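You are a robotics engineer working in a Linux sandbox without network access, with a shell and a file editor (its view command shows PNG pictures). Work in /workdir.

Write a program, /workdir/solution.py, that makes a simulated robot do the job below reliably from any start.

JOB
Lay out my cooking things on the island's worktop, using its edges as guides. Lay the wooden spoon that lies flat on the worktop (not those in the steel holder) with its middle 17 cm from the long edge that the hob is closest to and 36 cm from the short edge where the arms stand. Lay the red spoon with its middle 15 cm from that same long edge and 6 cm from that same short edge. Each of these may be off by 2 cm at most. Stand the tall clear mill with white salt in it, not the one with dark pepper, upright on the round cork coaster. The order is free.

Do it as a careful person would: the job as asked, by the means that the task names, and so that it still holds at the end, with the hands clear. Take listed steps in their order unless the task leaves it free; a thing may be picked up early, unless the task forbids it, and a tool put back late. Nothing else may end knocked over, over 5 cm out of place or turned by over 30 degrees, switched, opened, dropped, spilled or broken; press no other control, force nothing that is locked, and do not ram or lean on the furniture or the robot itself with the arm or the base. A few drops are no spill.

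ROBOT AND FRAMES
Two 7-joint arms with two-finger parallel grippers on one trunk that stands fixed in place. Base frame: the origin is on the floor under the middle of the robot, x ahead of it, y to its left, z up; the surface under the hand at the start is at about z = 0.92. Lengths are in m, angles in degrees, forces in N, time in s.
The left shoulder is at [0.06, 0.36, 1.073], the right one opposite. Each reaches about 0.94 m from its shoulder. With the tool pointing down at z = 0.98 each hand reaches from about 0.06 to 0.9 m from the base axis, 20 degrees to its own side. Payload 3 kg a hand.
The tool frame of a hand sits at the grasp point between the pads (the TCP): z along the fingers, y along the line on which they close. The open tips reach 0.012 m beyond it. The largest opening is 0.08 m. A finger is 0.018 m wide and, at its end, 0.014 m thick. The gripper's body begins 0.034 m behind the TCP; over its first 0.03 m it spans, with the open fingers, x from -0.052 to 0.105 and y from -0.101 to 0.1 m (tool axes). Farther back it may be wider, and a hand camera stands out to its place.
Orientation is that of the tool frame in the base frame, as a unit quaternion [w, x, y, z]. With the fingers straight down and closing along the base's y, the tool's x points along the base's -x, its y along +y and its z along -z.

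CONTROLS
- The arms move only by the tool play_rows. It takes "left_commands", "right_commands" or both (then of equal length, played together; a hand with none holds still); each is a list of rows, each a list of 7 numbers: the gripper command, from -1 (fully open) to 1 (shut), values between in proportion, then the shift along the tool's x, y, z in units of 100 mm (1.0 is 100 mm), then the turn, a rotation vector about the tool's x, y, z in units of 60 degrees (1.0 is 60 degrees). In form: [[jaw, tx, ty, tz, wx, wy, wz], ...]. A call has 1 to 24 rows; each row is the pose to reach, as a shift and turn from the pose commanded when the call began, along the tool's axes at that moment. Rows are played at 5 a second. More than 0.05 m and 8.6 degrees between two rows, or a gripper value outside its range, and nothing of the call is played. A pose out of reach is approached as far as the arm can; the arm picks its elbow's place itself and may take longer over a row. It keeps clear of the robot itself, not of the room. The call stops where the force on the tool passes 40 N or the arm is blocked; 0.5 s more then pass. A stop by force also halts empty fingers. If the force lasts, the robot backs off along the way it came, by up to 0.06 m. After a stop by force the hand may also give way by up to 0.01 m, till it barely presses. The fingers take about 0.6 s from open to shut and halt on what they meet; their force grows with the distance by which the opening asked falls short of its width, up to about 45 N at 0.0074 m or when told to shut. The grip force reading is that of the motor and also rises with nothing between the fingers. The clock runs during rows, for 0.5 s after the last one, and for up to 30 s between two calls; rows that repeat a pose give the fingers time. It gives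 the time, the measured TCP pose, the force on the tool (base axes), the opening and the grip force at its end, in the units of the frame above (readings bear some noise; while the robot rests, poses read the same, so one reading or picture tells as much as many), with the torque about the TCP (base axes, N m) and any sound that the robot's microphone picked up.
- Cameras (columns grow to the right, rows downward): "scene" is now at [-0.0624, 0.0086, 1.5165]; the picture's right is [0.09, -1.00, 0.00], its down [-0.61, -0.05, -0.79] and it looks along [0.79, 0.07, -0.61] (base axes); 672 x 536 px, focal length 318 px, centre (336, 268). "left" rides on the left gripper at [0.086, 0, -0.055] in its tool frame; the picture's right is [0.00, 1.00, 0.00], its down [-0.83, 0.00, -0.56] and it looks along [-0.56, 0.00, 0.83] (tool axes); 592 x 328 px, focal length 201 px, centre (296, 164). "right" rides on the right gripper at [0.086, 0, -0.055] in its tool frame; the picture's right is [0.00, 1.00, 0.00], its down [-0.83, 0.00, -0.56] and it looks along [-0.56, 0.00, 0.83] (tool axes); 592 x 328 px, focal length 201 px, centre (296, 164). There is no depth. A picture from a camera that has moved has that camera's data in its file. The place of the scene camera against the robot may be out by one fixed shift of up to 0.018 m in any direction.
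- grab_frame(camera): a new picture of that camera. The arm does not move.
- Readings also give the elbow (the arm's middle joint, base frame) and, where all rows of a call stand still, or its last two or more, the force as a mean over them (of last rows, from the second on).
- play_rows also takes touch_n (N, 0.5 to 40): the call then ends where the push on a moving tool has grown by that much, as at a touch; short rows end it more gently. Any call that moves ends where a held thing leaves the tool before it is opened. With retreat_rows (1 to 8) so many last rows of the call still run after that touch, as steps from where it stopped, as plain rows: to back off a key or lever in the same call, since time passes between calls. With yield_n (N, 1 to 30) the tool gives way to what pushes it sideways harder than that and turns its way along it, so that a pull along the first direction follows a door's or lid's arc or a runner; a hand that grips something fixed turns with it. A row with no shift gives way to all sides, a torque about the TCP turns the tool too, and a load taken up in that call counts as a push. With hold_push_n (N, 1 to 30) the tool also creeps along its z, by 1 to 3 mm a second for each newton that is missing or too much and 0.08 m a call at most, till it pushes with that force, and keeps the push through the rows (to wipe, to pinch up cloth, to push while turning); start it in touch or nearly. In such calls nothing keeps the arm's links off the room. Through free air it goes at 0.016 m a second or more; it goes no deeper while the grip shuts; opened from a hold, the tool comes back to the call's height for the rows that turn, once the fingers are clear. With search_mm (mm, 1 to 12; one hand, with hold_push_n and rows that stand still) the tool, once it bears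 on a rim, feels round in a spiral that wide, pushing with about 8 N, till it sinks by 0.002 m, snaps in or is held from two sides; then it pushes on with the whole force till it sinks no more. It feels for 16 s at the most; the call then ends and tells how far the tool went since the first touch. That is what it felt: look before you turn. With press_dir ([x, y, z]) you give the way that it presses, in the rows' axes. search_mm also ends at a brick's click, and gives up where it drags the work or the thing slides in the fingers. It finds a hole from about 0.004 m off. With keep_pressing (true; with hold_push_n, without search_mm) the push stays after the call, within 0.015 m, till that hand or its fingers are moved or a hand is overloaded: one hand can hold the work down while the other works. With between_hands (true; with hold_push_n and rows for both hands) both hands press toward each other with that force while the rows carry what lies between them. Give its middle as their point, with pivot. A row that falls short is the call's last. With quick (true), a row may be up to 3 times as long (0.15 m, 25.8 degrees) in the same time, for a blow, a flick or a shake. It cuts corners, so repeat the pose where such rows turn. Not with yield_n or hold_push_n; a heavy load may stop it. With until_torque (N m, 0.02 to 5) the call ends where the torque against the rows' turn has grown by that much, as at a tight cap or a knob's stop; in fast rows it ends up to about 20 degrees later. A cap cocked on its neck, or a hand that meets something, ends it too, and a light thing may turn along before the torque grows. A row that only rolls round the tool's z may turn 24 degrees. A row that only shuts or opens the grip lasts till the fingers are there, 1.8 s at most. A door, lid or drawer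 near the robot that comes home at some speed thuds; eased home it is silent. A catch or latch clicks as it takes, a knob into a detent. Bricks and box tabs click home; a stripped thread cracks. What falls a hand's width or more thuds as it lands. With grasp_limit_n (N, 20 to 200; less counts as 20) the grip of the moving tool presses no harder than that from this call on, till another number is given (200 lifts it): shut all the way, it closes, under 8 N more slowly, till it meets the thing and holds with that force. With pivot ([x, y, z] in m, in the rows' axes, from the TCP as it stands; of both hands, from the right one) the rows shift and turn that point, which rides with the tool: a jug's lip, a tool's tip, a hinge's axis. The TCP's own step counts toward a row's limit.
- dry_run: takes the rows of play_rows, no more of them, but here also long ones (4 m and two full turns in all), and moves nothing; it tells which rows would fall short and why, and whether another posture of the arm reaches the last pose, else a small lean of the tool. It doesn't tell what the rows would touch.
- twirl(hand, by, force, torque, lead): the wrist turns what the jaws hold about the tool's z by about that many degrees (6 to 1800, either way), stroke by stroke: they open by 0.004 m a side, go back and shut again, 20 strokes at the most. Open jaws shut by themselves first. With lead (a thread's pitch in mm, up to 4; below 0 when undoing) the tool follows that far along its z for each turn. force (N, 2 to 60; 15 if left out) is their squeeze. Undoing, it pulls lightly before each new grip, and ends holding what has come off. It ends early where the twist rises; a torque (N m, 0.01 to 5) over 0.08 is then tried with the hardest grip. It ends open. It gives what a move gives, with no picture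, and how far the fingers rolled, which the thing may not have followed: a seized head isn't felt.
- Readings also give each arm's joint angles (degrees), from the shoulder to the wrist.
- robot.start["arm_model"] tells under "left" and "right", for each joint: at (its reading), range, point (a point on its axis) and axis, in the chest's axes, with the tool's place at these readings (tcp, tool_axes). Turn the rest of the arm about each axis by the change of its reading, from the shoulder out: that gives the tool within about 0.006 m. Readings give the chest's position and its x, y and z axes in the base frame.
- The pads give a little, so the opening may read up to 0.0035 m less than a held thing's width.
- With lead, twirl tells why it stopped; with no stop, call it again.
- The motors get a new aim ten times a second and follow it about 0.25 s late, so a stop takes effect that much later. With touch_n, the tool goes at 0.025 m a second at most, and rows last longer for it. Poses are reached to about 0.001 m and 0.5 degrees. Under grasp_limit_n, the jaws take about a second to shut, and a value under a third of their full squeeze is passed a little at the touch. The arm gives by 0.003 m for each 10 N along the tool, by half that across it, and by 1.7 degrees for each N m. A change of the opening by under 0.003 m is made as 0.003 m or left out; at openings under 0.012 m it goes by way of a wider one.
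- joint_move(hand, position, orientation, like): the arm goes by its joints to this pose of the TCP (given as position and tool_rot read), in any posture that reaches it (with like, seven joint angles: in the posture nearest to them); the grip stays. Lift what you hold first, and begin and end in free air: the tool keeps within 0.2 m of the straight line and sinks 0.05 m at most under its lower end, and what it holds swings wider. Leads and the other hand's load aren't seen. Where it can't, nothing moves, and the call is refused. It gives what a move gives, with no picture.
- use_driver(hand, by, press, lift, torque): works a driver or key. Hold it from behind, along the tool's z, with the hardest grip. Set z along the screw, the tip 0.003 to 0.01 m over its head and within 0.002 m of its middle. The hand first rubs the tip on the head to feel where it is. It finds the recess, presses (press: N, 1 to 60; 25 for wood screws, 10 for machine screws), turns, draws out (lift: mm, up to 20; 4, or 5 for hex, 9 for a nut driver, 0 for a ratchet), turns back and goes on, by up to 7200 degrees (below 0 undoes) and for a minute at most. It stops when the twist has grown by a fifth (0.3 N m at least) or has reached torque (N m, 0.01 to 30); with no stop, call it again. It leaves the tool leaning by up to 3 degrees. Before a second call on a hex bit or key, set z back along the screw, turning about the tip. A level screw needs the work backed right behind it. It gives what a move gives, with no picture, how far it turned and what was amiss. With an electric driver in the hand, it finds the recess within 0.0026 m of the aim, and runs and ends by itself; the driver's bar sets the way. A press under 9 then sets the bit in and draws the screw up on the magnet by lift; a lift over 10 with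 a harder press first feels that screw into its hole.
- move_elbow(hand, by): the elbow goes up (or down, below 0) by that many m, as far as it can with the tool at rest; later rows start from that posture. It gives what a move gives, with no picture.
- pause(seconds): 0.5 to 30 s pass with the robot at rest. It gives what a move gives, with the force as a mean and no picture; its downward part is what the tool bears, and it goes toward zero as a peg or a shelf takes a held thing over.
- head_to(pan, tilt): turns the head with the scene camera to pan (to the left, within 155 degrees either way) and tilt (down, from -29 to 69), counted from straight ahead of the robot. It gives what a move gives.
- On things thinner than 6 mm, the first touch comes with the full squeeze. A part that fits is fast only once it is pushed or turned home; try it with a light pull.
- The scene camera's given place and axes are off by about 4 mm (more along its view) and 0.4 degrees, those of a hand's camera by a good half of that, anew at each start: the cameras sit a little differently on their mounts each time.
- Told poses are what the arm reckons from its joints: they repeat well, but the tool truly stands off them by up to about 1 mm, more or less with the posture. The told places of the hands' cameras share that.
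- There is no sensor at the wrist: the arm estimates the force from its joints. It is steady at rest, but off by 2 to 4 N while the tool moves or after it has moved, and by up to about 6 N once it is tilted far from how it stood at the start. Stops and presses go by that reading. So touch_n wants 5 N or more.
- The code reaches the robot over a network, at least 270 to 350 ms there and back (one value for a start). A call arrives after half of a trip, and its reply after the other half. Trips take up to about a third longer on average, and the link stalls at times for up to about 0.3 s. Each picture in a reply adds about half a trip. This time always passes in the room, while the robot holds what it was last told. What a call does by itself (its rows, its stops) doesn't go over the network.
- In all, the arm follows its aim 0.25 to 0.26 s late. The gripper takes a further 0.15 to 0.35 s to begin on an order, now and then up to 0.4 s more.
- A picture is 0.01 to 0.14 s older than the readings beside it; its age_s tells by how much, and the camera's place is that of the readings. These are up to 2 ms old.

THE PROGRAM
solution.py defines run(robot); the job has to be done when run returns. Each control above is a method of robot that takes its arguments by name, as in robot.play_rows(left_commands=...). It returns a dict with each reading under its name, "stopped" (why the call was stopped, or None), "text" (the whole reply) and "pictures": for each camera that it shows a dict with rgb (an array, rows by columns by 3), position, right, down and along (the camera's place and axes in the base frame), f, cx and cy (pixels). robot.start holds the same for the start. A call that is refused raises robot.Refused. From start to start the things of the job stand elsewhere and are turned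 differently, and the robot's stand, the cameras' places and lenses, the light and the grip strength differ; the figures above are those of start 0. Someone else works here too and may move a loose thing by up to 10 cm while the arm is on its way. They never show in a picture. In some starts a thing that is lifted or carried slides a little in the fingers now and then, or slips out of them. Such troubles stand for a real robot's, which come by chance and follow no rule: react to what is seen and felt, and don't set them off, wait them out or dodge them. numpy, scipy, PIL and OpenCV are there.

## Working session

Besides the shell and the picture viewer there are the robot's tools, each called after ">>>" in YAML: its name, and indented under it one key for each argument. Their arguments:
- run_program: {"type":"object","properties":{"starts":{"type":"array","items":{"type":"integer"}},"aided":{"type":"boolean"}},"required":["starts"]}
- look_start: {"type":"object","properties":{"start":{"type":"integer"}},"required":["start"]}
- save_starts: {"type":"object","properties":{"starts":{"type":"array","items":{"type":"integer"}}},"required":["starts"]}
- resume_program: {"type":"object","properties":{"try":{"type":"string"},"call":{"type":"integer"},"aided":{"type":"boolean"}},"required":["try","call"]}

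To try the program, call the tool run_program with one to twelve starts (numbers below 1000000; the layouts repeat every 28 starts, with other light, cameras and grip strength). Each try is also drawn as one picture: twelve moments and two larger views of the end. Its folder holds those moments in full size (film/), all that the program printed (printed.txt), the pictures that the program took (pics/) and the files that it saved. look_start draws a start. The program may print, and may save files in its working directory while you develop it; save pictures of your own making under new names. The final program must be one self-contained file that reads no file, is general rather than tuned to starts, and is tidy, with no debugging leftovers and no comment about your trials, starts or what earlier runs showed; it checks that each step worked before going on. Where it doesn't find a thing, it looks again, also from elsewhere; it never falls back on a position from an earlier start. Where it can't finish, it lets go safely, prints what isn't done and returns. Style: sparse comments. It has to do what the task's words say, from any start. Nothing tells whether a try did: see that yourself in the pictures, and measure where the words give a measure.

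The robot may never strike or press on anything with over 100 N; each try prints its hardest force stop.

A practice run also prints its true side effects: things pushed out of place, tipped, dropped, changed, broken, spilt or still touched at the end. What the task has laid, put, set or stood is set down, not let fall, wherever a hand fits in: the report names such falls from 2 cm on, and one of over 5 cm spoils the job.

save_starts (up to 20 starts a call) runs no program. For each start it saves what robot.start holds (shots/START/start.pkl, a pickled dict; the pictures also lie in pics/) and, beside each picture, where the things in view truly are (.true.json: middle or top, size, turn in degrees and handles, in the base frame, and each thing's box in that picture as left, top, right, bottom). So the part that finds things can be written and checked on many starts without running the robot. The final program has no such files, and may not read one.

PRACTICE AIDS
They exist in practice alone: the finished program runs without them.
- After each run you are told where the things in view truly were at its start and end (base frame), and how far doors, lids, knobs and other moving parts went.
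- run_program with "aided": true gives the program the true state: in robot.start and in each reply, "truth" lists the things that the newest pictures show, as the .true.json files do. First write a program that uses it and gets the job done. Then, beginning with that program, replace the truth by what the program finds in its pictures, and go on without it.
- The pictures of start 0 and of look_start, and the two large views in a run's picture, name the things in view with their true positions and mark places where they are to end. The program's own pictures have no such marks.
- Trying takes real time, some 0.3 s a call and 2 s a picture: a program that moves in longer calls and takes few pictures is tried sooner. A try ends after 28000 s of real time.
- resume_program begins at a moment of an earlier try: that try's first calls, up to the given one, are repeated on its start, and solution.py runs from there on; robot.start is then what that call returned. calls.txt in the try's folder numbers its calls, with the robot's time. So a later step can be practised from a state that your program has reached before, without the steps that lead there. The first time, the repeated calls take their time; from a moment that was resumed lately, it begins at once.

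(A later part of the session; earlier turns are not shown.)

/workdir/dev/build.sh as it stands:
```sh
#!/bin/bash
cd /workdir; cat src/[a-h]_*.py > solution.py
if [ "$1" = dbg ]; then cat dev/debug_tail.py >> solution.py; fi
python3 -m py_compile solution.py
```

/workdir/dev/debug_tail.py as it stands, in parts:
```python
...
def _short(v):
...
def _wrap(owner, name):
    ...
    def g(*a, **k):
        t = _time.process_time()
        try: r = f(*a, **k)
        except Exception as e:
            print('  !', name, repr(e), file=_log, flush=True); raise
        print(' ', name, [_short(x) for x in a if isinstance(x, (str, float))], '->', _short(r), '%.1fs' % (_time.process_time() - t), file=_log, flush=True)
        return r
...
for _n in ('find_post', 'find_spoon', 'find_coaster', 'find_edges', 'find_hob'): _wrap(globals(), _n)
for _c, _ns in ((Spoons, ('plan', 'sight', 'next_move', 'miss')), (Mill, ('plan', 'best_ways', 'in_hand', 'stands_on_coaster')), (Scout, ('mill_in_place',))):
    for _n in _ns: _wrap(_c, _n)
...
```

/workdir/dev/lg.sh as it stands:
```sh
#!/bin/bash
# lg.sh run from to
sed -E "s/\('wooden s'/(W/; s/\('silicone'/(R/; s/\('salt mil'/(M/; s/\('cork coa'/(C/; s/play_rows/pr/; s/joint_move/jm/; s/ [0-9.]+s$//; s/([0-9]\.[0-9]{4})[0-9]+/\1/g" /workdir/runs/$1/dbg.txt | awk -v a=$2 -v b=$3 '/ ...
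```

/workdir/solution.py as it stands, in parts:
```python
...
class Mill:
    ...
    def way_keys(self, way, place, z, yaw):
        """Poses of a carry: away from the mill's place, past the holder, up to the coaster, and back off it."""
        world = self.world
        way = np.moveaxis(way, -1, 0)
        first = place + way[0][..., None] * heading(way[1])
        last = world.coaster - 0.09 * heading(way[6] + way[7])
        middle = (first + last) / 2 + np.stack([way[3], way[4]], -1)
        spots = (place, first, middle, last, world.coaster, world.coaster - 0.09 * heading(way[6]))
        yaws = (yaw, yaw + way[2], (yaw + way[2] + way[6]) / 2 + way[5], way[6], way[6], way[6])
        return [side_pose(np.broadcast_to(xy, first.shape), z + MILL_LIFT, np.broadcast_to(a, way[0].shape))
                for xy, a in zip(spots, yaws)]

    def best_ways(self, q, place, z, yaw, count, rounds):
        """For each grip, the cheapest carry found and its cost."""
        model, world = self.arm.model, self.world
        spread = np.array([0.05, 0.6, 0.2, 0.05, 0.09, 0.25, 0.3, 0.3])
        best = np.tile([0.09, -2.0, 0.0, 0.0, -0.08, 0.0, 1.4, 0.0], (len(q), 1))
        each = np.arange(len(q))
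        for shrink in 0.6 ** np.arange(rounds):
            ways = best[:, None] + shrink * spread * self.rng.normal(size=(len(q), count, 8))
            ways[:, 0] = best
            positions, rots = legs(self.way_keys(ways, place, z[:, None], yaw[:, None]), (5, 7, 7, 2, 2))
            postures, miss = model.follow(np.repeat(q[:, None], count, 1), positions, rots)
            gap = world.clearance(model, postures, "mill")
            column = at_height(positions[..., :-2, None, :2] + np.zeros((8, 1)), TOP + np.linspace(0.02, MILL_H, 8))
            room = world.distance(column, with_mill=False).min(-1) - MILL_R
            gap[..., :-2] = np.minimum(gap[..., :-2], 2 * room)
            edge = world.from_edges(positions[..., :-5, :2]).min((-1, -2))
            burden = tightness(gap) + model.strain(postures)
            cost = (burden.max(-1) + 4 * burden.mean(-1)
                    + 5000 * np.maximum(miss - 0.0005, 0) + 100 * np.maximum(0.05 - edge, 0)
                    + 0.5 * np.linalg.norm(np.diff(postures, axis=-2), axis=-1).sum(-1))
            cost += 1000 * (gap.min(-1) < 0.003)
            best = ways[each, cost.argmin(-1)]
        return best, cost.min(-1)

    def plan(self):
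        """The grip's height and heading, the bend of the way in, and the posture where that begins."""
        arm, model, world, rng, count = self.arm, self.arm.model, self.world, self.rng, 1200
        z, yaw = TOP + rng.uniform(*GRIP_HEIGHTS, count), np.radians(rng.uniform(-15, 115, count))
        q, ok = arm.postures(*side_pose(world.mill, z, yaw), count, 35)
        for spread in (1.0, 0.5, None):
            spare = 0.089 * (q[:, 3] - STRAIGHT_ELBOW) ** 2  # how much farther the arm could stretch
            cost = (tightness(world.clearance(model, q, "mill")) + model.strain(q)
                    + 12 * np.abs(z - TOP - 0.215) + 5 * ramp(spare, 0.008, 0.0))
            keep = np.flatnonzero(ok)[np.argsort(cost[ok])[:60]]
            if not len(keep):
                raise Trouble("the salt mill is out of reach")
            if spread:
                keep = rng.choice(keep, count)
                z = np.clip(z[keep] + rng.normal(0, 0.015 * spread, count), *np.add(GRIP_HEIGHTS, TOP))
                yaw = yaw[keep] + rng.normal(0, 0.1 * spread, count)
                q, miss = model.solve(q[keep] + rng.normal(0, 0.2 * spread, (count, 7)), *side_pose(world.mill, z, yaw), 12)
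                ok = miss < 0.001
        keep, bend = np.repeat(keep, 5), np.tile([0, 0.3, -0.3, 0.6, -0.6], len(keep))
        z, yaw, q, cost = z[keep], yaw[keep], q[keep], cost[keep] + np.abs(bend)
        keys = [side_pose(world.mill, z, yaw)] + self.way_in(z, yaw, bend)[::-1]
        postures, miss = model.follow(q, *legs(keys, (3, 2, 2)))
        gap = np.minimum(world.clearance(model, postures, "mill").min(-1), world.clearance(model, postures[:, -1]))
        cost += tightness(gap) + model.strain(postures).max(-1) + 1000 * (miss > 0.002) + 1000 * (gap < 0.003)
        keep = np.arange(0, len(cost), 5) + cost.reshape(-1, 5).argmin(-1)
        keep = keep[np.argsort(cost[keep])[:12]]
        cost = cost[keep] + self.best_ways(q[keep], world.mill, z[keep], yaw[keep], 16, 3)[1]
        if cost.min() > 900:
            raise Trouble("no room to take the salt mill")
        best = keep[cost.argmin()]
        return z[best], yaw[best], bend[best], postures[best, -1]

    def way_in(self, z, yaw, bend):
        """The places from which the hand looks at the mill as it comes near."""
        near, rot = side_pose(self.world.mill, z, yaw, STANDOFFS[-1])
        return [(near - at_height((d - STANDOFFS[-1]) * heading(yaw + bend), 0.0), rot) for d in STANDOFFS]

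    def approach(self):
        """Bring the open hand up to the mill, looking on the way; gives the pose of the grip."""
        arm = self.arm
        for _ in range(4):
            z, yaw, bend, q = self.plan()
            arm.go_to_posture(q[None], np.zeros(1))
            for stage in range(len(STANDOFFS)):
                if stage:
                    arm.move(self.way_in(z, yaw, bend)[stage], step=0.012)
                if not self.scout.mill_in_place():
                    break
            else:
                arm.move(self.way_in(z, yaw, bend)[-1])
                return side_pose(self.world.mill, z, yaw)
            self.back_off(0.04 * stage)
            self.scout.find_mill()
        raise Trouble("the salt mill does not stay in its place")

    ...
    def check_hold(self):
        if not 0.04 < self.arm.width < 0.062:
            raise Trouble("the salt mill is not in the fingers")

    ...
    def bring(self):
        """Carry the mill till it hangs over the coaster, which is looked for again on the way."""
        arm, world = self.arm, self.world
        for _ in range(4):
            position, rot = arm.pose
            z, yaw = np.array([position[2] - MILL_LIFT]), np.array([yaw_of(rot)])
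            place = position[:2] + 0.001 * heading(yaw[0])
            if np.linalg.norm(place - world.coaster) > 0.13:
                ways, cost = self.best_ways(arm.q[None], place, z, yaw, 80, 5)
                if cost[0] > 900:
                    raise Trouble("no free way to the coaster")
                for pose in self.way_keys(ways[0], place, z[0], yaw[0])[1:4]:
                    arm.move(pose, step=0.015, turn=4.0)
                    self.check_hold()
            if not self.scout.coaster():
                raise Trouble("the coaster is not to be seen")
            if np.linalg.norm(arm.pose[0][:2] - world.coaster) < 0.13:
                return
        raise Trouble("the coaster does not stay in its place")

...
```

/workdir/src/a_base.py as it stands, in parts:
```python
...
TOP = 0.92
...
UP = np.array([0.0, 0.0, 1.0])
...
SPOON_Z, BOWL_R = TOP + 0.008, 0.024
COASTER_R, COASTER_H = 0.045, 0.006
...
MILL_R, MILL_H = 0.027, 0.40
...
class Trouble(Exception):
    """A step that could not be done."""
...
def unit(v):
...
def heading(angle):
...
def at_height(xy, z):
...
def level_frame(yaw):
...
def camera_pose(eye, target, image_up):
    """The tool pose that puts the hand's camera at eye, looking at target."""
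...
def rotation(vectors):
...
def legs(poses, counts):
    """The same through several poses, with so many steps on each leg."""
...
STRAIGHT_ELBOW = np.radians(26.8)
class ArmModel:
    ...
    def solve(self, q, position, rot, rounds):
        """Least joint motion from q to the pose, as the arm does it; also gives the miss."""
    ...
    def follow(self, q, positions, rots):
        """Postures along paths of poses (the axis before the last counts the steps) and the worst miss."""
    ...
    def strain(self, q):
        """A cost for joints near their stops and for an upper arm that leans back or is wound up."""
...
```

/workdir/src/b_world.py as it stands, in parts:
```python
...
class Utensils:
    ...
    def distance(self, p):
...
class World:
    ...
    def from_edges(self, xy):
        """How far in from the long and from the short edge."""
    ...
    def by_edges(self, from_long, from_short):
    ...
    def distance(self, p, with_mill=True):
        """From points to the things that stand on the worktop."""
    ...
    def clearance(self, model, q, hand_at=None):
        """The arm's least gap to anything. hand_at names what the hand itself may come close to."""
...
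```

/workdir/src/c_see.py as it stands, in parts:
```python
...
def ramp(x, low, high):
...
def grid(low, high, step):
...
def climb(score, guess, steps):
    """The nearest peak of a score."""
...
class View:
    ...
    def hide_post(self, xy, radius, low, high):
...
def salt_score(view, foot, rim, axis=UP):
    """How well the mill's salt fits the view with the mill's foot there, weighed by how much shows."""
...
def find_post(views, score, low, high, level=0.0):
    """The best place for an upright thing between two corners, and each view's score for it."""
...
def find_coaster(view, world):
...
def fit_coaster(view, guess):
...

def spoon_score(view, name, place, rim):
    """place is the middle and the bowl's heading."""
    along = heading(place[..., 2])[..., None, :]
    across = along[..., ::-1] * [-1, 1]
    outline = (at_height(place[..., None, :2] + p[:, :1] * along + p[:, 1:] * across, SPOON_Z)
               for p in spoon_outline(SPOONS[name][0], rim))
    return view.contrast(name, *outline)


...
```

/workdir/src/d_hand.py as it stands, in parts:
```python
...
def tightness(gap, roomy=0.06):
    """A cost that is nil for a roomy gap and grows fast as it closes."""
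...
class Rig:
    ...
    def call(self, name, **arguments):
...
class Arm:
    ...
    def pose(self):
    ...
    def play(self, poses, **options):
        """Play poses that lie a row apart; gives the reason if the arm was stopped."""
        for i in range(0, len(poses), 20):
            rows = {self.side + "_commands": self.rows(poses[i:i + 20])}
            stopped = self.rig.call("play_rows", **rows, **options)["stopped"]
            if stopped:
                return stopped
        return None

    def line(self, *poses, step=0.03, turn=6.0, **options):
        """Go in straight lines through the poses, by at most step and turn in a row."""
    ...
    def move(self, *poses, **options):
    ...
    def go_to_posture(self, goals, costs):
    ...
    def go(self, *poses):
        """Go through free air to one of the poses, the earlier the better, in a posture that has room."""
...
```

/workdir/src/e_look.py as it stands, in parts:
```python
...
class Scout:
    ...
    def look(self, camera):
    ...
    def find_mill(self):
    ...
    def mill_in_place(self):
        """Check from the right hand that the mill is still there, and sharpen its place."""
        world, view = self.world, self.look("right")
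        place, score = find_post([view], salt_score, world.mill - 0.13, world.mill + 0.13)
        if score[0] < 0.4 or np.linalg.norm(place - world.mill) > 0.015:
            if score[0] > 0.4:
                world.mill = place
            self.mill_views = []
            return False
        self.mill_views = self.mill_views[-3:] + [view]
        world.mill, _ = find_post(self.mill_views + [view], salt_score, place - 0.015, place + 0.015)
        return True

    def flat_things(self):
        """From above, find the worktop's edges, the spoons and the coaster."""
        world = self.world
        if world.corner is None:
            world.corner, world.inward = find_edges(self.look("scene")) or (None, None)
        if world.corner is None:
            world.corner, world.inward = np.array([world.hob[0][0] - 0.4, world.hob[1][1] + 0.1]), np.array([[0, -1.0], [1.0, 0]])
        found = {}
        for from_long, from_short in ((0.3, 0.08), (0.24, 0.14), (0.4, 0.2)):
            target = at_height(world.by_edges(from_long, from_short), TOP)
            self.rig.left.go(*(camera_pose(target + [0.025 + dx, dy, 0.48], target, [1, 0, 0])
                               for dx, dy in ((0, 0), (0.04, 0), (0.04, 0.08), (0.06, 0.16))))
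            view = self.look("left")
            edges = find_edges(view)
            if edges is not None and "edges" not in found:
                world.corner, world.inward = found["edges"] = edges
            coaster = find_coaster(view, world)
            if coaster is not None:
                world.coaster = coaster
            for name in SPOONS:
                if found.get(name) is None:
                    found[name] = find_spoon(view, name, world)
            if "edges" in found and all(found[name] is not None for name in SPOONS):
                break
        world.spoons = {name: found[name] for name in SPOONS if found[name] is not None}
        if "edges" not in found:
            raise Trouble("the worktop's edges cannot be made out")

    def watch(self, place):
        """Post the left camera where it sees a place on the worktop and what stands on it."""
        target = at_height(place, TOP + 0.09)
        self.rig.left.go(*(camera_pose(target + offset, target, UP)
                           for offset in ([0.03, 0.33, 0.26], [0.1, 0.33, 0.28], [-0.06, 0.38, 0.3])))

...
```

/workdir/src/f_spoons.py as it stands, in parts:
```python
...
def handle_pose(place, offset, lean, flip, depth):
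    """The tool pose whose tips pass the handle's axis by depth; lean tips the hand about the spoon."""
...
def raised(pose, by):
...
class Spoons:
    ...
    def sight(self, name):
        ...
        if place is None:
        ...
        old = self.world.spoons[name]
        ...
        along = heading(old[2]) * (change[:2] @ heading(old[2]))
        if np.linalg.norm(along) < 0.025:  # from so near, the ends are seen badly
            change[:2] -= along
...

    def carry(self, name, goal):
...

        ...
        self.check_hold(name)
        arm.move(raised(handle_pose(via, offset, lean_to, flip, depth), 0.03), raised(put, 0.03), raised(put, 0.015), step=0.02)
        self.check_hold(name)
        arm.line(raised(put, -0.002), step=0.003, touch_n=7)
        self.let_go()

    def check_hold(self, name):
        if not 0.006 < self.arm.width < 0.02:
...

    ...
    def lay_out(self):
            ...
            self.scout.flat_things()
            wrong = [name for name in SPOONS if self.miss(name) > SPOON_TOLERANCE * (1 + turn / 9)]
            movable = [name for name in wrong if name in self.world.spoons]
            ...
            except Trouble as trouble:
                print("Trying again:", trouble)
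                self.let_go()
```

```bash
cd /workdir; for s in 145 147 151 163; do echo == $s; n=$(grep -m1 -E '^[0-9]+ play_rows right .* w 0.05' runs/007_start$s/dbg.txt | cut -d' ' -f1); dev/lg.sh 007_start$s $((n-1)) $((n+12)) 330 | grep -v 'find_\|best_ways' | sed -E 's/\(W[^)]*\), //; s/\(R[^)]*\), //' | cut -c1-200; done
```

```text
== 145
56 pr right t 110.5 [0.8656, -0.2238, 1.2199] w 0.08 F [-5.3, 2.2, -2.5] q [-19, 58, 36, 43, 61, 78, 86] 
57 pr right t 112.7 [0.8655, -0.2239, 1.2202] w 0.0522 F [-5.5, 2.4, -2.5] q [-19, 58, 36, 43, 61, 78, 86] 
58 pr right t 114.6 [0.8615, -0.2237, 1.2385] w 0.0522 F [-5.4, 4.4, -7.3] q [-19, 57, 37, 42, 61, 79, 87] 
59 pr right t 118.7 [0.8219, -0.4303, 1.2392] w 0.0522 F [-5.4, 3.7, -5.7] q [-40, 47, 35, 58, 66, 84, 81] 
60 pr right t 121.5 [0.6809, -0.417, 1.2402] w 0.0529 F [-7.3, 4.1, 2.4] q [-58, 17, 38, 101, 78, 91, 66] 
61 pr right t 124.8 [0.5468, -0.3155, 1.2398] w 0.0529 F [-4.5, 3.3, 3.9] q [-56, -33, 34, 145, 110, 90, 63] 
62 pic left [(M, [0.551, -0.327, 1.086], 4), (C, [0.525, -0.228, 0.923], 0)]
63 pic left [(M, [0.551, -0.327, 1.086], 4), (C, [0.525, -0.228, 0.923], 0)]
64 pic scene [(M, [0.551, -0.327, 1.086], 4), (C, [0.525, -0.228, 0.923], 0)]
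  in_hand [] -> [[0.5474, -0.3253, 0.9222], [-0.0019, 0.0309, 0.9995]]
65 pr right t 129.4 [0.524, -0.2254, 1.2577] w 0.0529 F [-5.8, 4.0, -6.9] q [-48, -45, 38, 150, 121, 83, 72] 
66 pr right t 132.7 [0.5243, -0.225, 1.2453] w 0.0529 F [-5.1, 4.7, -4.5] q [-47, -44, 38, 151, 122, 83, 70] stopped in row 12 (right hand): the force on the tool changed by as much as was asked; the 
67 pr right t 133.7 [0.5243, -0.225, 1.2454] w 0.0529 F [-5.7, 4.6, -5.3] q [-47, -44, 38, 151, 122, 83, 70] 
68 pr right t 135.7 [0.5243, -0.225, 1.2454] w 0.0798 F [-5.9, 4.9, -0.9] q [-47, -44, 38, 151, 122, 83, 70] 
69 pr right t 139.0 [0.4476, -0.3306, 1.2453] w 0.0798 F [-5.9, 3.7, -0.9] q [-52, -48, 20, 159, 104, 98, 70] 
== 147
77 pr right t 138.4 [0.999, -0.3154, 1.1079] w 0.0801 F [-0.8, -1.6, -0.2] q [-18, 82, 78, 37, 19, 10, 86] 
78 pr right t 140.4 [0.9985, -0.3144, 1.1085] w 0.0525 F [0.5, -0.7, 1.0] q [-18, 82, 78, 37, 19, 9, 85] 
79 pr right t 142.3 [0.9944, -0.3156, 1.1277] w 0.0525 F [-0.3, 0.0, -5.2] q [-20, 79, 77, 42, 20, 8, 86] 
80 pr right t 144.8 [0.9313, -0.3687, 1.1272] w 0.0525 F [-0.5, 0.2, -5.9] q [-46, 78, 83, 70, 19, 19, 84] 
81 pr right t 148.7 [0.7277, -0.4341, 1.1295] w 0.0523 F [0.1, 0.7, 5.1] q [-74, 76, 86, 88, 15, 70, 86] 
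82 pr right t 154.3 [0.4802, -0.273, 1.1281] w 0.0523 F [-2.2, 0.5, 2.7] q [-83, 75, 92, 120, 14, 91, 84] 
83 pr right t 155.7 [0.4443, -0.2472, 1.1269] w 0.0523 F [-2.2, 1.4, 2.1] q [-83, 76, 93, 124, 14, 92, 84] 
84 pic left [(M, [0.453, -0.257, 1.085], 18), (C, [0.375, -0.195, 0.923], 0)]
85 pic left [(M, [0.453, -0.257, 1.086], 18), (C, [0.375, -0.195, 0.923], 0)]
86 pic scene [(M, [0.453, -0.257, 1.086], 18), (C, [0.375, -0.195, 0.923], 0)]
  in_hand [] -> [[0.4903, -0.2964, 0.928], [-0.219, 0.2345, 0.9471]]
87 pr right t 161.0 [0.3742, -0.1867, 1.1513] w 0.0523 F [-1.4, -0.1, -3.2] q [-86, 81, 92, 142, 27, 80, 81] 
88 pr right t 164.8 [0.3742, -0.1871, 1.1346] w 0.0523 F [-3.9, 2.2, -1.9] q [-85, 81, 90, 142, 26, 80, 79] stopped in row 15 (right hand): the force on the tool changed by as much as was asked; the c
89 pr right t 166.5 [0.3742, -0.1872, 1.1345] w 0.0523 F [-4.1, 2.0, 0.2] q [-85, 81, 90, 142, 26, 80, 79] 
90 pr right t 168.5 [0.3743, -0.1871, 1.1334] w 0.0801 F [-3.8, 2.3, 1.5] q [-85, 81, 90, 142, 26, 80, 79] 
== 151
73 pr right t 140.5 [0.9721, -0.2388, 1.0949] w 0.08 F [-2.0, 1.0, 1.2] q [-13, 82, 68, 26, 26, 42, 86] 
74 pr right t 142.8 [0.9721, -0.2392, 1.0952] w 0.0536 F [-1.5, 1.7, 1.6] q [-13, 82, 68, 26, 26, 42, 86] 
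75 pr right t 143.9 [0.9721, -0.2392, 1.0952] w 0.0536 F [-1.8, 1.7, 1.4] q [-13, 82, 68, 26, 26, 42, 86] 
   TEXT ['right hand out of reach, approached as far as the arm can: row 1 (row 1: the arm is stretched; short by 0.004 m and 0.0 degrees)']
76 pr right t 148.0 [0.889, -0.4205, 1.095] w 0.0536 F [-0.9, 0.8, 0.6] q [-48, 72, 67, 61, 34, 55, 78] 
77 pr right t 152.2 [0.7168, -0.5712, 1.095] w 0.0536 F [-0.6, 2.7, 1.7] q [-82, 62, 70, 90, 37, 68, 72] 
78 pr right t 157.0 [0.54, -0.3332, 1.0949] w 0.0536 F [-0.6, -0.1, 0.7] q [-100, 51, 88, 132, 41, 68, 62] 
79 pr right t 158.3 [0.5206, -0.3104, 1.0949] w 0.0536 F [-0.7, 0.7, 0.7] q [-101, 51, 90, 135, 42, 68, 61] 
80 pic left [(M, [0.521, -0.313, 1.085], 0), (C, [0.505, -0.224, 0.923], 0)]
81 pic left [(M, [0.521, -0.313, 1.085], 0), (C, [0.505, -0.224, 0.923], 0)]
82 pic scene [(M, [0.521, -0.313, 1.085], 0), (C, [0.505, -0.224, 0.923], 0)]
  in_hand [] -> [[0.5209, -0.3145, 0.9195], [-0.0017, 0.0233, 0.9997]]
83 pr right t 163.3 [0.5041, -0.2169, 1.1162] w 0.0536 F [-3.1, 0.1, -4.7] q [-98, 51, 99, 142, 51, 56, 59] 
84 pr right t 166.8 [0.5044, -0.2167, 1.1007] w 0.0536 F [-2.3, 1.3, -2.0] q [-97, 51, 97, 142, 50, 56, 58] stopped in row 13 (right hand): the force on the tool changed by as much as was asked; the c
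85 pr right t 167.9 [0.5044, -0.2167, 1.1008] w 0.0536 F [-2.4, 1.3, -2.1] q [-97, 51, 97, 142, 50, 56, 58] 
86 pr right t 170.0 [0.5044, -0.2167, 1.1008] w 0.08 F [-2.0, 1.3, 2.0] q [-97, 51, 97, 142, 50, 56, 58] 
== 163
57 pr right t 108.6 [0.9989, -0.3719, 1.0926] w 0.0799 F [2.2, 0.2, -3.2] q [1, 70, -15, 30, 118, 36, 74] 
58 pr right t 111.4 [0.9989, -0.372, 1.0929] w 0.0521 F [2.3, -1.3, -3.0] q [1, 71, -15, 30, 118, 36, 74] 
59 pr right t 114.1 [0.9948, -0.3711, 1.115] w 0.0521 F [3.5, 1.4, -1.0] q [2, 65, -14, 36, 118, 36, 72] 
60 pr right t 119.0 [0.7943, -0.5284, 1.116] w 0.0521 F [3.8, 1.9, -1.1] q [-9, 27, -18, 100, 115, 70, 52] 
61 pr right t 122.9 [0.6055, -0.398, 1.1152] w 0.0521 F [4.7, -1.7, 1.0] q [-10, 7, -17, 126, 87, 94, 47] 
62 pr right t 127.8 [0.4374, -0.1496, 1.1178] w 0.0525 F [5.7, 1.4, -4.2] q [3, -2, -4, 137, 73, 107, 43] 
63 pr right t 129.0 [0.4209, -0.126, 1.1158] w 0.0524 F [5.3, 0.0, -0.9] q [5, -2, -2, 137, 72, 106, 43] 
64 pic left [(M, [0.425, -0.134, 1.086], 17), (C, [0.374, -0.043, 0.923], 0)]
65 pic left [(M, [0.425, -0.134, 1.086], 17), (C, [0.374, -0.043, 0.923], 0)]
66 pic scene [(M, [0.425, -0.134, 1.086], 17), (C, [0.374, -0.043, 0.923], 0)]
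  in_hand [] -> [[0.4483, -0.1794, 0.9299], [-0.1401, 0.2732, 0.9517]]
67 pr right t 134.3 [0.3762, -0.0457, 1.1361] w 0.0519 F [5.3, -0.3, -5.2] q [10, -1, 4, 143, 91, 111, 40] 
68 pr right t 137.6 [0.3769, -0.0453, 1.1221] w 0.0519 F [4.6, 0.5, -3.5] q [10, 1, 4, 143, 91, 111, 38] stopped in row 12 (right hand): the force on the tool changed by as much as was asked; the comm
69 pr right t 138.6 [0.3769, -0.0453, 1.1221] w 0.0519 F [4.6, 0.4, -3.8] q [10, 1, 4, 143, 91, 111, 38] 
70 pr right t 140.6 [0.3769, -0.0453, 1.1221] w 0.0799 F [4.9, 0.2, 0.1] q [10, 1, 4, 143, 91, 111, 38] 
```

```bash
cd /workdir; cat > src/g_mill.py <<'E'


# ---------------------------------------------------------------- the mill

MILL_LIFT, MILL_AHEAD = 0.02, 0.003
GRIP_HEIGHTS, CAP_HEIGHT = (0.17, 0.295), 0.33
STANDOFFS = (0.17, 0.10, 0.05)


def side_pose(xy, z, yaw, standoff=0.0, pitch=0.0):
    """The hand beside an upright axis, that far short of gripping it."""
    return at_height(xy - (standoff + MILL_AHEAD) * heading(yaw), z), level_frame(yaw) @ rotation([0, pitch, 0])


def yaw_of(rot):
    return np.arctan2(rot[1, 2], rot[0, 2])


class Mill:
    def __init__(self, rig, scout):
        self.arm, self.world, self.scout, self.rng = rig.right, rig.world, scout, rig.rng
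        self.hold = None  # how far above its foot the mill is held, and its tilt in the fingers

    def way_keys(self, way, place, z, yaw, pitch):
        """Poses of a carry: away from the mill's place, past the holder, up to the coaster, and back off it."""
        coaster = self.world.coaster
        out, out_heading, out_turn, mid_x, mid_y, mid_turn, end_yaw, end_bend = np.moveaxis(way, -1, 0)
        first = place + out[..., None] * heading(out_heading)
        last = coaster - 0.09 * heading(end_yaw + end_bend)
        spots = (place, first, (first + last) / 2 + np.stack([mid_x, mid_y], -1), last, coaster, coaster - 0.09 * heading(end_yaw))
        yaws = (yaw, yaw + out_turn, (yaw + out_turn + end_yaw) / 2 + mid_turn, end_yaw, end_yaw, end_yaw)
        return [side_pose(np.broadcast_to(xy, first.shape), z + MILL_LIFT, np.broadcast_to(a, out.shape), pitch=pitch)
                for xy, a in zip(spots, yaws)]

    def best_ways(self, q, place, z, yaw, pitch, count, rounds):
        """For each grip, the cheapest carry found and its cost."""
        model, world = self.arm.model, self.world
        scale = min(1.0, np.linalg.norm(place - world.coaster) / 0.4) ** 2
        spread = np.array([0.05 * scale, 0.6, 0.2, 0.05 * scale, 0.09 * scale, 0.25, 0.3, 0.4])
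        best = np.tile([0.09 * scale, -2.0, 0.0, 0.0, -0.08 * scale, 0.0, 1.4, 0.0], (len(q), 1))
        for shrink in 0.6 ** np.arange(rounds):
            ways = best[:, None] + shrink * spread * self.rng.normal(size=(len(q), count, 8))
            ways[:, 0] = best
            positions, rots = legs(self.way_keys(ways, place, z[:, None], yaw[:, None], pitch), (5, 7, 7, 2, 2))
            postures, miss = model.follow(np.repeat(q[:, None], count, 1), positions, rots)
            gap = world.clearance(model, postures, "mill")
            column = at_height(positions[..., :-2, None, :2] + np.zeros((8, 1)), TOP + np.linspace(0.02, MILL_H, 8))
            room = world.distance(column, with_mill=False).min(-1) - MILL_R
            gap[..., :-2] = np.minimum(gap[..., :-2], 2 * room)
            edge = world.from_edges(positions[..., :-5, :2]).min((-1, -2))
            burden = tightness(gap) + model.strain(postures)
            cost = (burden.max(-1) + 4 * burden.mean(-1) + 1000 * (gap.min(-1) < 0.003)
                    + 5000 * np.maximum(miss - 0.0005, 0) + 100 * np.maximum(0.05 - edge, 0)
                    + 0.5 * np.linalg.norm(np.diff(postures, axis=-2), axis=-1).sum(-1)
                    + 3 * np.linalg.norm(np.diff(positions, axis=-2), axis=-1).sum(-1))
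            best = ways[np.arange(len(q)), cost.argmin(-1)]
        return best, cost.min(-1)

    def plan(self):
        """The grip's height and heading, the bend of the way in, and the posture where that begins."""
        arm, model, world, rng, count = self.arm, self.arm.model, self.world, self.rng, 1200
        z, yaw = TOP + rng.uniform(*GRIP_HEIGHTS, count), np.radians(rng.uniform(-15, 115, count))
        q, ok = arm.postures(*side_pose(world.mill, z, yaw), count, 35)
        for spread in (1.0, 0.5, None):
            spare = 0.089 * (q[:, 3] - STRAIGHT_ELBOW) ** 2  # how much farther the arm could stretch
            cost = (tightness(world.clearance(model, q, "mill")) + model.strain(q)
                    + 12 * np.abs(z - TOP - 0.215) + 6 * ramp(spare, 0.01, 0.0))
            keep = np.flatnonzero(ok)[np.argsort(cost[ok])[:60]]
            if not len(keep):
                raise Trouble("the salt mill is out of reach")
            if spread:
                keep = rng.choice(keep, count)
                z = np.clip(z[keep] + rng.normal(0, 0.015 * spread, count), *np.add(GRIP_HEIGHTS, TOP))
                yaw = yaw[keep] + rng.normal(0, 0.1 * spread, count)
                q, miss = model.solve(q[keep] + rng.normal(0, 0.2 * spread, (count, 7)), *side_pose(world.mill, z, yaw), 12)
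                ok = miss < 0.001
        keep, bend = np.repeat(keep, 5), np.tile([0, 0.3, -0.3, 0.6, -0.6], len(keep))
        z, yaw, q, cost = z[keep], yaw[keep], q[keep], cost[keep] + np.abs(bend)
        keys = [side_pose(world.mill, z, yaw)] + self.way_in(z, yaw, bend)[::-1]
        postures, miss = model.follow(q, *legs(keys, (3, 2, 2)))
        gap = np.minimum(world.clearance(model, postures, "mill").min(-1), world.clearance(model, postures[:, -1]))
        cost += tightness(gap) + model.strain(postures).max(-1) + 1000 * (miss > 0.002) + 1000 * (gap < 0.003)
        keep = np.arange(0, len(cost), 5) + cost.reshape(-1, 5).argmin(-1)
        keep = keep[np.argsort(cost[keep])[:12]]
        cost = cost[keep] + self.best_ways(q[keep], world.mill, z[keep], yaw[keep], 0.0, 16, 3)[1]
        if cost.min() > 900:
            raise Trouble("no room to take the salt mill")
        best = keep[cost.argmin()]
        return z[best], yaw[best], bend[best], postures[best, -1]

    def way_in(self, z, yaw, bend):
        """The places from which the hand looks at the mill as it comes near."""
        near, rot = side_pose(self.world.mill, z, yaw, STANDOFFS[-1])
        return [(near - at_height((d - STANDOFFS[-1]) * heading(yaw + bend), 0.0), rot) for d in STANDOFFS]

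    def approach(self):
        """Bring the open hand up to the mill, looking on the way; gives the pose of the grip."""
        arm = self.arm
        for _ in range(3):
            z, yaw, bend, q = self.plan()
            arm.go_to_posture(q[None], np.zeros(1))
            for stage in range(len(STANDOFFS)):
                if stage:
                    arm.move(self.way_in(z, yaw, bend)[stage], step=0.012)
                if not self.scout.mill_in_place():
                    break
            else:
                return side_pose(self.world.mill, z, yaw)
            self.back_off(0.05 * stage)
            self.scout.find_mill()
        raise Trouble("the salt mill does not stay in its place")

    def back_off(self, distance):
        """Draw the hand back, by the way that has the most room."""
        arm = self.arm
        position, rot = arm.pose
        yaw = yaw_of(rot) + np.array([0, 0.3, -0.3, 0.6, -0.6])
        rots = np.broadcast_to(rot, (5, 3, 3))
        clear = position - at_height(min(distance, 0.05) * heading(yaw[[0] * 5]), 0.0)
        keys = [(np.broadcast_to(position, (5, 3)), rots), (clear, rots),
                (clear - at_height(max(distance - 0.05, 0) * heading(yaw), 0.0), rots)]
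        postures, miss = arm.model.follow(np.tile(arm.q, (5, 1)), *legs(keys, (2, 3)))
        cost = tightness(self.world.clearance(arm.model, postures, "mill")).sum(-1) + 1000 * miss
        best = np.argmin(cost + np.abs(yaw - yaw[0]))
        arm.line(*((p[best], rot) for p, _ in keys[1:]), step=0.012)

    def take(self):
        arm = self.arm
        grip = self.approach()
        arm.line((grip[0] - 0.04 * grip[1][:, 2], grip[1]), grip, step=0.008)
        if np.linalg.norm(arm.pose[0] - grip[0]) > 0.006:
            self.back_off(0.13)
            raise Trouble("the hand did not get to the salt mill")
        self.hold = (arm.pose[0][2] - TOP, 0.0)
        arm.grip(0.0, rows=4)
        self.check_width()
        inward = 0.008 * unit(arm.model.shoulder - grip[0])
        arm.move(raised((arm.pose[0] + inward, grip[1]), MILL_LIFT), step=0.005)

    def check_width(self):
        if not 0.04 < self.arm.width < 0.062:
            raise Trouble("the salt mill is not in the fingers")

    def see_hold(self):
        """See how the mill sits in the fingers; gives its foot and the views."""
        self.check_width()
        position, rot = self.arm.pose
        views = [self.scout.look(camera) for camera in ("left", "scene", "right")]

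        def place(x):
            axis = rotation(x[..., 1:2] * rot[:, 1]) @ rot[:, 0]
            return position + (MILL_AHEAD + x[..., 2:3]) * rot[:, 2] + x[..., 3:] * rot[:, 1] - x[..., :1] * axis, axis

        def score(x, rim):
            foot, axis = place(x)
            doubt = 1000 * (x[..., 2:] ** 2).sum(-1) + 0.5 * np.abs(x[..., 1] - self.hold[1])
            return sum(salt_score(view, foot, rim, axis) for view in views) - doubt

        guesses = grid((0, -0.4), (0.05, 0.4), 0.01).reshape(-1, 2) + [self.hold[0], 0]
        guesses = np.pad(guesses, ((0, 0), (0, 2)))
        fit = guesses[score(guesses, 0.01).argmax()]
        for rim in (0.006, 0.003):
            fit = climb(lambda x: score(x, rim), fit, [0.004, 0.02, 0.003, 0.003])
        if score(fit, 0.006) < 0.6:
            fit = np.array([*self.hold, 0, 0])
        elif abs(fit[0] - self.hold[0]) > 0.006 or abs(fit[1] - self.hold[1]) > 0.05:
            self.hold = (fit[0], fit[1] * (abs(fit[1]) > 0.03))
        return place(fit)[0], views

    def held_at(self, xy, foot_height):
        """The pose in which the held mill is upright with its foot at this place."""
        return side_pose(xy, TOP + foot_height + self.hold[0], yaw_of(self.arm.pose[1]), pitch=-self.hold[1])

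    def under_hand(self):
        position, rot = self.arm.pose
        return position[:2] + MILL_AHEAD * heading(yaw_of(rot))

    def stretches(self):
        """A carry from here to just before the coaster, cut into short parts."""
        arm, place = self.arm, self.under_hand()
        z, yaw, pitch = np.array([TOP + self.hold[0]]), np.array([yaw_of(arm.pose[1])]), -self.hold[1]
        ways, cost = self.best_ways(arm.q[None], place, z, yaw, pitch, 80, 5)
        if cost[0] > 900:
            raise Trouble("no free way to the coaster")
        keys = self.way_keys(ways[0], place, z[0], yaw[0], pitch)[:4]
        counts = [1 + int(np.linalg.norm(b[0] - a[0]) / 0.13) for a, b in zip(keys, keys[1:])]
        return list(zip(*legs(keys, counts)))

    def bring(self):
        """Carry the mill low till it hangs upright over the coaster, looking at both after each stretch."""
        arm, world, way, tries = self.arm, self.world, [], 0
        for _ in range(40):
            hold, coaster = self.hold, world.coaster
            foot, views = self.see_hold()
            for view in views:
                view.hide_post(foot[:2], MILL_R + 0.004, 0.01, MILL_H)
            self.scout.spot_coaster(views[:2])
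            off = world.coaster - foot[:2]
            if self.hold[0] > CAP_HEIGHT - 0.008 and np.linalg.norm(off) > 0.13:
                raise Trouble("the salt mill has slid down to its cap")
            if self.hold != hold:
                upright = self.held_at(self.under_hand(), MILL_LIFT)
                arm.move((upright[0], arm.pose[1]), upright, step=0.005, turn=2.0)
                way = []
                continue
            if np.linalg.norm(world.coaster - coaster) > 0.02:
                way = []
            if not way and np.linalg.norm(off) > 0.12:
                way = self.stretches()
            if way:
                if not arm.line(way[0], step=0.012, turn=2.0, touch_n=7):
                    way.pop(0)
            elif np.linalg.norm(off) < 0.004 + 0.002 * tries:
                return
            else:
                arm.line(self.held_at(self.under_hand() + off, MILL_LIFT), step=0.008, touch_n=7)
                tries += 1
        raise Trouble("the salt mill did not get to the coaster")

    def set_down(self, level):
        """Stand the held mill on what is under it."""
        arm = self.arm
        self.world.mill = self.under_hand()
        down = self.held_at(self.world.mill, level)
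        for _ in range(3):
            if not arm.line(raised(down, -0.01), step=0.0015, turn=1.0, touch_n=6) or arm.pose[0][2] < down[0][2] + 0.004:
                break

    def let_go(self):
        if self.hold is not None:
            self.arm.grip(0.08, rows=4)
            self.back_off(0.13)
        self.hold = None

    def stands_on_coaster(self):
        world = self.world
        views = [self.scout.look(camera) for camera in ("left", "scene", "right")]
        place, scores = find_post(views, salt_score, world.coaster - 0.12, world.coaster + 0.12, COASTER_H)
        if np.sort(scores)[-2] < 0.3:
            return False
        world.mill = place
        for view in views:
            view.hide_post(place, MILL_R + 0.004, 0, MILL_H)
        return self.scout.spot_coaster(views) and np.linalg.norm(place - world.coaster) < 0.014

    def put_on_coaster(self):
        arm, world, scout = self.arm, self.world, self.scout
        for attempt in range(5):
            try:
                if attempt or world.mill is None:
                    scout.find_mill()
                scout.watch_coaster()
                self.take()
                self.bring()
                self.set_down(COASTER_H)
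                self.let_go()
                if self.stands_on_coaster():
                    return True
            except Trouble as trouble:
                print("Trying again:", trouble)
                if self.hold is not None and arm.width > 0.04:
                    arm.line(self.held_at(self.under_hand(), MILL_LIFT / 2), step=0.005, turn=2.0, touch_n=8)
                    self.set_down(0.0)
                self.let_go()
        return False
E
python3 - <<'E'
s=open('/workdir/src/e_look.py').read()
old=s[s.index("    def watch(self"):]
s=s.replace(old,'''    def spot_coaster(self, views):
        """Take the coaster's place from the first view that shows it, where it was or elsewhere."""
        world = self.world
        for view in views:
            place = None if world.coaster is None else fit_coaster(view, world.coaster)
            place = find_coaster(view, world) if place is None else place
            if place is not None:
                world.coaster = place
                return True
        return False

    def watch_coaster(self):
        """Post the left camera where it sees the coaster and what is brought to it."""
        world = self.world
        for from_short in (0.15, 0.35):
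            target = at_height(world.by_edges(0.65, from_short) if world.coaster is None else world.coaster, TOP + 0.09)
            self.rig.left.go(*(camera_pose(target + offset, target, UP)
                               for offset in ([0.03, 0.35, 0.26], [0.1, 0.35, 0.28], [-0.06, 0.4, 0.3])))
            if self.spot_coaster([self.look("left")]) or self.spot_coaster([self.look("scene")]):
                return
            world.coaster = None
        raise Trouble("the coaster is not to be seen")
''')
s=s.replace("((0.3, 0.08), (0.24, 0.14), (0.4, 0.2))","((0.24, 0.08), (0.32, 0.14), (0.4, 0.2))")
s=s.replace('''            coaster = find_coaster(view, world)
            if coaster is not None:
                world.coaster = coaster
''','''            self.spot_coaster([view])
''')
s=s.replace("if score[0] < 0.4 or np.linalg.norm(place - world.mill) > 0.015:\n            if score[0] > 0.4:","if score[0] < 0.3 or np.linalg.norm(place - world.mill) > 0.015:\n            if score[0] > 0.45:")
open('/workdir/src/e_look.py','w').write(s)

s=open('/workdir/src/d_hand.py').read()
s=s.replace('''            stopped = self.rig.call("play_rows", **rows, **options)["stopped"]
            if stopped:
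                return stopped
''','''            stopped = self.rig.call("play_rows", **rows, **options)["stopped"]
            if stopped:
                return stopped
            if np.linalg.norm(self.pose[0] - poses[i:i + 20][-1][0]) > 0.008:
                return "it fell short"
''')
open('/workdir/src/d_hand.py','w').write(s)

s=open('/workdir/src/f_spoons.py').read()
s=s.replace("SPOON_TOLERANCE * (1 + turn / 9)","SPOON_TOLERANCE * (1 + turn / 18)")
s=s.replace('''        if np.linalg.norm(along) < 0.025:''','''        if np.linalg.norm(along) < 0.012:''')
s=s.replace('''        arm.move(raised(handle_pose(via, offset, lean_to, flip, depth), 0.03), raised(put, 0.03), raised(put, 0.015), step=0.02)
        self.check_hold(name)
        arm.line(raised(put, -0.002), step=0.003, touch_n=7)
''','''        arm.move(raised(handle_pose(via, offset, lean_to, flip, depth), 0.03), raised(put, 0.03), step=0.02)
        self.check_hold(name)
        put = handle_pose(goal, offset - self.slide(name, goal), lean_to, flip, depth)
        arm.move(raised(put, 0.03), raised(put, 0.015), step=0.01)
        arm.line(raised(put, -0.002), step=0.003, touch_n=7)
''')
s=s.replace('''    def check_hold(self, name):''','''    def slide(self, name, place):
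        """How far toward its bowl the held spoon is seen to hang from where it should."""
        slides = np.arange(-0.06, 0.06, 0.002)
        score, _ = spoon_score(self.scout.look("left"), name, place + at_height(np.outer(slides, heading(place[2])), 0.0), 0.005, 0.03)
        best = score.argmax()
        sure = score[best] > 0.6 and score[best] > score[np.abs(slides) < 0.009].max() + 0.05
        return slides[best] * sure

    def check_hold(self, name):''')
open('/workdir/src/f_spoons.py','w').write(s)
s=open('/workdir/src/c_see.py').read()
s=s.replace("def spoon_score(view, name, place, rim):","def spoon_score(view, name, place, rim, lift=0.0):").replace("p[:, 1:] * across, SPOON_Z)","p[:, 1:] * across, SPOON_Z + lift)")
open('/workdir/src/c_see.py','w').write(s)
s=open('/workdir/dev/debug_tail.py').read()
s=s.replace("'in_hand'","'see_hold'").replace("'next_move', 'miss'","'next_move', 'miss', 'slide'").replace("('mill_in_place',)","('mill_in_place', 'spot_coaster')")
s=s.replace("'->', _short(r),","'->', _short(r), _short(a[0].hold) if name == 'see_hold' else _short(a[0].world.coaster) if name == 'spot_coaster' else '',")
open('/workdir/dev/debug_tail.py','w').write(s)
E
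dev/build.sh dbg
```

```text
(no output)
```

>>> run_program:
  starts: [145,147,148,151,163]
  aided: true

```text
start 145: the program ran to its end; ended at 185 s after 96 calls; force stops 0; side effects: none; picture: runs/008_start145/film.png
truly, at the start (base frame, m): wooden spoon middle [0.405, 0.06, 0.927], turned 90.0 degrees; island far end top [0.5, 0.03, 0.92], turned 90.0 degrees; silicone spoon middle [0.599, 0.02, 0.927], turned 90.0 degrees; salt mill middle [0.865, -0.225, 1.085], turned 39.0 degrees; cork coaster middle [0.525, -0.228, 0.923], turned 143.0 degrees; wooden spoon middle [0.675, -0.258, 1.117], turned -153.0 degrees; wooden spoon middle [0.695, -0.216, 1.104], turned 129.0 degrees; wooden spoon middle [0.692, -0.235, 1.08], turned 131.0 degrees; silicone spatula middle [0.719, -0.213, 1.077], turned 121.0 degrees; utensil holder middle [0.715, -0.245, 1.02], turned 90.0 degrees
truly, at the end (base frame, m): wooden spoon middle [0.656, 0.231, 0.927], turned 90.0 degrees; island far end top [0.5, 0.03, 0.92], turned 90.0 degrees; silicone spoon middle [0.358, 0.248, 0.927], turned 90.0 degrees; salt mill middle [0.526, -0.228, 1.091], turned 12.0 degrees; cork coaster middle [0.525, -0.228, 0.923], turned 143.0 degrees; salt mill top middle [0.526, -0.228, 1.283], turned to -0.3 degrees (shut 0.0, open 360.0); wooden spoon middle [0.675, -0.258, 1.117], turned -153.0 degrees; wooden spoon middle [0.695, -0.216, 1.104], turned 129.0 degrees; wooden spoon middle [0.692, -0.235, 1.08], turned 131.0 degrees; silicone spatula middle [0.719, -0.213, 1.077], turned 121.0 degrees; utensil holder middle [0.715, -0.245, 1.02], turned 90.0 degrees
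truly, parts that move: salt mill top turns from 0 (shut) to 360 (open) degrees: -0 at the start, -0.3 to -0 on the way, -0.3 at the end; pepper mill top turns from 0 (shut) to 360 (open) degrees: 0 at the start, 0 to 0 on the way, 0 at the end
Done.

start 147: the program ran to its end; ended at 234 s after 142 calls; force stops 0; side effects: none; picture: runs/008_start147/film.png
truly, at the start (base frame, m): wooden spoon middle [0.511, 0.034, 0.927], turned 90.0 degrees; island far end top [0.5, 0.13, 0.92], turned 90.0 degrees; silicone spoon middle [0.647, 0.132, 0.927], turned 90.0 degrees; salt mill middle [0.998, -0.313, 1.085], turned -111.0 degrees; cork coaster middle [0.375, -0.195, 0.923], turned -124.0 degrees; wooden spoon middle [0.675, -0.158, 1.117], turned -153.0 degrees; wooden spoon middle [0.695, -0.116, 1.104], turned 129.0 degrees; wooden spoon middle [0.692, -0.135, 1.08], turned 131.0 degrees; silicone spatula middle [0.719, -0.113, 1.077], turned 121.0 degrees; utensil holder middle [0.715, -0.145, 1.02], turned 90.0 degrees; right front burner cap middle [0.892, 0.267, 0.949], turned -180.0 degrees
truly, at the end (base frame, m): wooden spoon middle [0.655, 0.337, 0.927], turned 90.0 degrees; island far end top [0.5, 0.13, 0.92], turned 90.0 degrees; silicone spoon middle [0.352, 0.356, 0.927], turned 90.0 degrees; salt mill middle [0.371, -0.182, 1.091], turned 8.0 degrees; cork coaster middle [0.375, -0.195, 0.923], turned -124.0 degrees; salt mill top middle [0.371, -0.182, 1.283], turned to 0.7 degrees (shut 0.0, open 360.0); wooden spoon middle [0.675, -0.158, 1.117], turned -153.0 degrees; wooden spoon middle [0.695, -0.116, 1.104], turned 129.0 degrees; wooden spoon middle [0.692, -0.135, 1.08], turned 131.0 degrees;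 utensil holder middle [0.715, -0.145, 1.02], turned 90.0 degrees
truly, parts that move: salt mill top turns from 0 (shut) to 360 (open) degrees: -0 at the start, -0 to 0.7 on the way, 0.7 at the end; pepper mill top turns from 0 (shut) to 360 (open) degrees: 0 at the start, 0 to 0 on the way, 0 at the end
Done.

start 148: the program ran to its end; ended at 206 s after 117 calls; force stops 0; side effects: none; picture: runs/008_start148/film.png
truly, at the start (base frame, m): wooden spoon middle [0.59, -0.011, 0.927], turned 90.0 degrees; island far end top [0.55, 0.03, 0.92], turned 90.0 degrees; silicone spoon middle [0.369, -0.044, 0.927], turned 90.0 degrees; salt mill middle [0.935, -0.29, 1.085], turned -129.0 degrees; cork coaster middle [0.498, -0.278, 0.923], turned 105.0 degrees; wooden spoon middle [0.725, -0.258, 1.117], turned -153.0 degrees; wooden spoon middle [0.745, -0.216, 1.104], turned 129.0 degrees; wooden spoon middle [0.742, -0.235, 1.08], turned 131.0 degrees; silicone spatula middle [0.769, -0.213, 1.077], turned 121.0 degrees; utensil holder middle [0.765, -0.245, 1.02], turned 90.0 degrees; salt mill top middle [0.935, -0.29, 1.277], turned to -0.0 degrees (shut 0.0, open 360.0)
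truly, at the end (base frame, m): wooden spoon middle [0.709, 0.232, 0.927], turned 90.0 degrees; island far end top [0.55, 0.03, 0.92], turned 90.0 degrees; silicone spoon middle [0.41, 0.252, 0.927], turned 90.0 degrees; salt mill middle [0.498, -0.274, 1.091], turned -66.0 degrees; cork coaster middle [0.498, -0.278, 0.923], turned 105.0 degrees; salt mill top middle [0.498, -0.274, 1.283], turned to 0.1 degrees (shut 0.0, open 360.0); wooden spoon middle [0.725, -0.258, 1.117], turned -153.0 degrees; wooden spoon middle [0.745, -0.216, 1.104], turned 129.0 degrees; wooden spoon middle [0.742, -0.235, 1.08], turned 131.0 degrees; silicone spatula middle [0.769, -0.213, 1.077], turned 121.0 degrees; utensil holder middle [0.765, -0.245, 1.02], turned 90.0 degrees
truly, parts that move: salt mill top turns from 0 (shut) to 360 (open) degrees: -0 at the start, -0 to 0.1 on the way, 0.1 at the end; pepper mill top turns from 0 (shut) to 360 (open) degrees: 0 at the start, 0 to 0 on the way, 0 at the end
Done.

start 151: the program ran to its end; ended at 222 s after 118 calls; force stops 0; side effects: none; picture: runs/008_start151/film.png
truly, at the start (base frame, m): wooden spoon middle [0.404, 0.088, 0.927], turned 90.0 degrees; island far end top [0.5, 0.03, 0.92], turned 90.0 degrees; silicone spoon middle [0.643, 0.076, 0.927], turned 90.0 degrees; salt mill middle [0.972, -0.242, 1.085], turned -160.0 degrees; cork coaster middle [0.505, -0.224, 0.923], turned -150.0 degrees; wooden spoon middle [0.675, -0.258, 1.117], turned -153.0 degrees; wooden spoon middle [0.695, -0.216, 1.104], turned 129.0 degrees; wooden spoon middle [0.692, -0.235, 1.08], turned 131.0 degrees; silicone spatula middle [0.719, -0.213, 1.077], turned 121.0 degrees; utensil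 holder middle [0.715, -0.245, 1.02], turned 90.0 degrees; salt mill top middle [0.972, -0.242, 1.277], turned to -0.0 degrees (shut 0.0, open 360.0)
truly, at the end (base frame, m): wooden spoon middle [0.656, 0.232, 0.927], turned 90.0 degrees; island far end top [0.5, 0.03, 0.92], turned 90.0 degrees; silicone spoon middle [0.355, 0.252, 0.927], turned 90.0 degrees; salt mill middle [0.505, -0.222, 1.091], turned -130.0 degrees; cork coaster middle [0.505, -0.224, 0.923], turned -150.0 degrees; wooden spoon middle [0.675, -0.258, 1.117], turned -153.0 degrees; salt mill top middle [0.505, -0.222, 1.283], turned to -0.0 degrees (shut 0.0, open 360.0); wooden spoon middle [0.692, -0.235, 1.08], turned 131.0 degrees; wooden spoon middle [0.695, -0.216, 1.104], turned 129.0 degrees; utensil holder middle [0.715, -0.245, 1.02], turned 90.0 degrees; silicone spatula middle [0.719, -0.213, 1.077], turned 121.0 degrees
truly, parts that move: salt mill top turns from 0 (shut) to 360 (open) degrees: -0 at the start, -0 to -0 on the way, -0 at the end; pepper mill top turns from 0 (shut) to 360 (open) degrees: 0 at the start, 0 to 0 on the way, 0 at the end
Done.

start 163: the program ran to its end; ended at 219 s after 126 calls; force stops 0; side effects: none; picture: runs/008_start163/film.png
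truly, at the start (base frame, m): wooden spoon middle [0.535, -0.06, 0.927], turned 90.0 degrees; island far end top [0.5, 0.03, 0.92], turned 90.0 degrees; silicone spoon middle [0.469, -0.032, 0.927], turned 90.0 degrees; salt mill middle [0.999, -0.373, 1.085], turned 162.0 degrees; cork coaster middle [0.374, -0.043, 0.923], turned -20.0 degrees; wooden spoon middle [0.675, -0.258, 1.117], turned -153.0 degrees; wooden spoon middle [0.695, -0.216, 1.104], turned 129.0 degrees; wooden spoon middle [0.692, -0.235, 1.08], turned 131.0 degrees; silicone spatula middle [0.719, -0.213, 1.077], turned 121.0 degrees; utensil holder middle [0.715, -0.245, 1.02], turned 90.0 degrees; right back burner cap middle [0.892, -0.058, 0.949], turned -180.0 degrees
truly, at the end (base frame, m): wooden spoon middle [0.661, 0.228, 0.927], turned 89.0 degrees; island far end top [0.5, 0.03, 0.92], turned 90.0 degrees; silicone spoon middle [0.36, 0.247, 0.927], turned 90.0 degrees; salt mill middle [0.376, -0.047, 1.091], turned -117.0 degrees; cork coaster middle [0.374, -0.043, 0.923], turned -20.0 degrees; salt mill top middle [0.376, -0.047, 1.283], turned to -0.2 degrees (shut 0.0, open 360.0); wooden spoon middle [0.695, -0.216, 1.104], turned 129.0 degrees; wooden spoon middle [0.675, -0.258, 1.117], turned -153.0 degrees; wooden spoon middle [0.692, -0.235, 1.08], turned 131.0 degrees; silicone spatula middle [0.719, -0.213, 1.077], turned 121.0 degrees; utensil holder middle [0.715, -0.245, 1.02], turned 90.0 degrees
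truly, parts that move: salt mill top turns from 0 (shut) to 360 (open) degrees: -0 at the start, -0.2 to -0 on the way, -0.2 at the end; pepper mill top turns from 0 (shut) to 360 (open) degrees: 0 at the start, 0 to 0 on the way, 0 at the end
Done.
```

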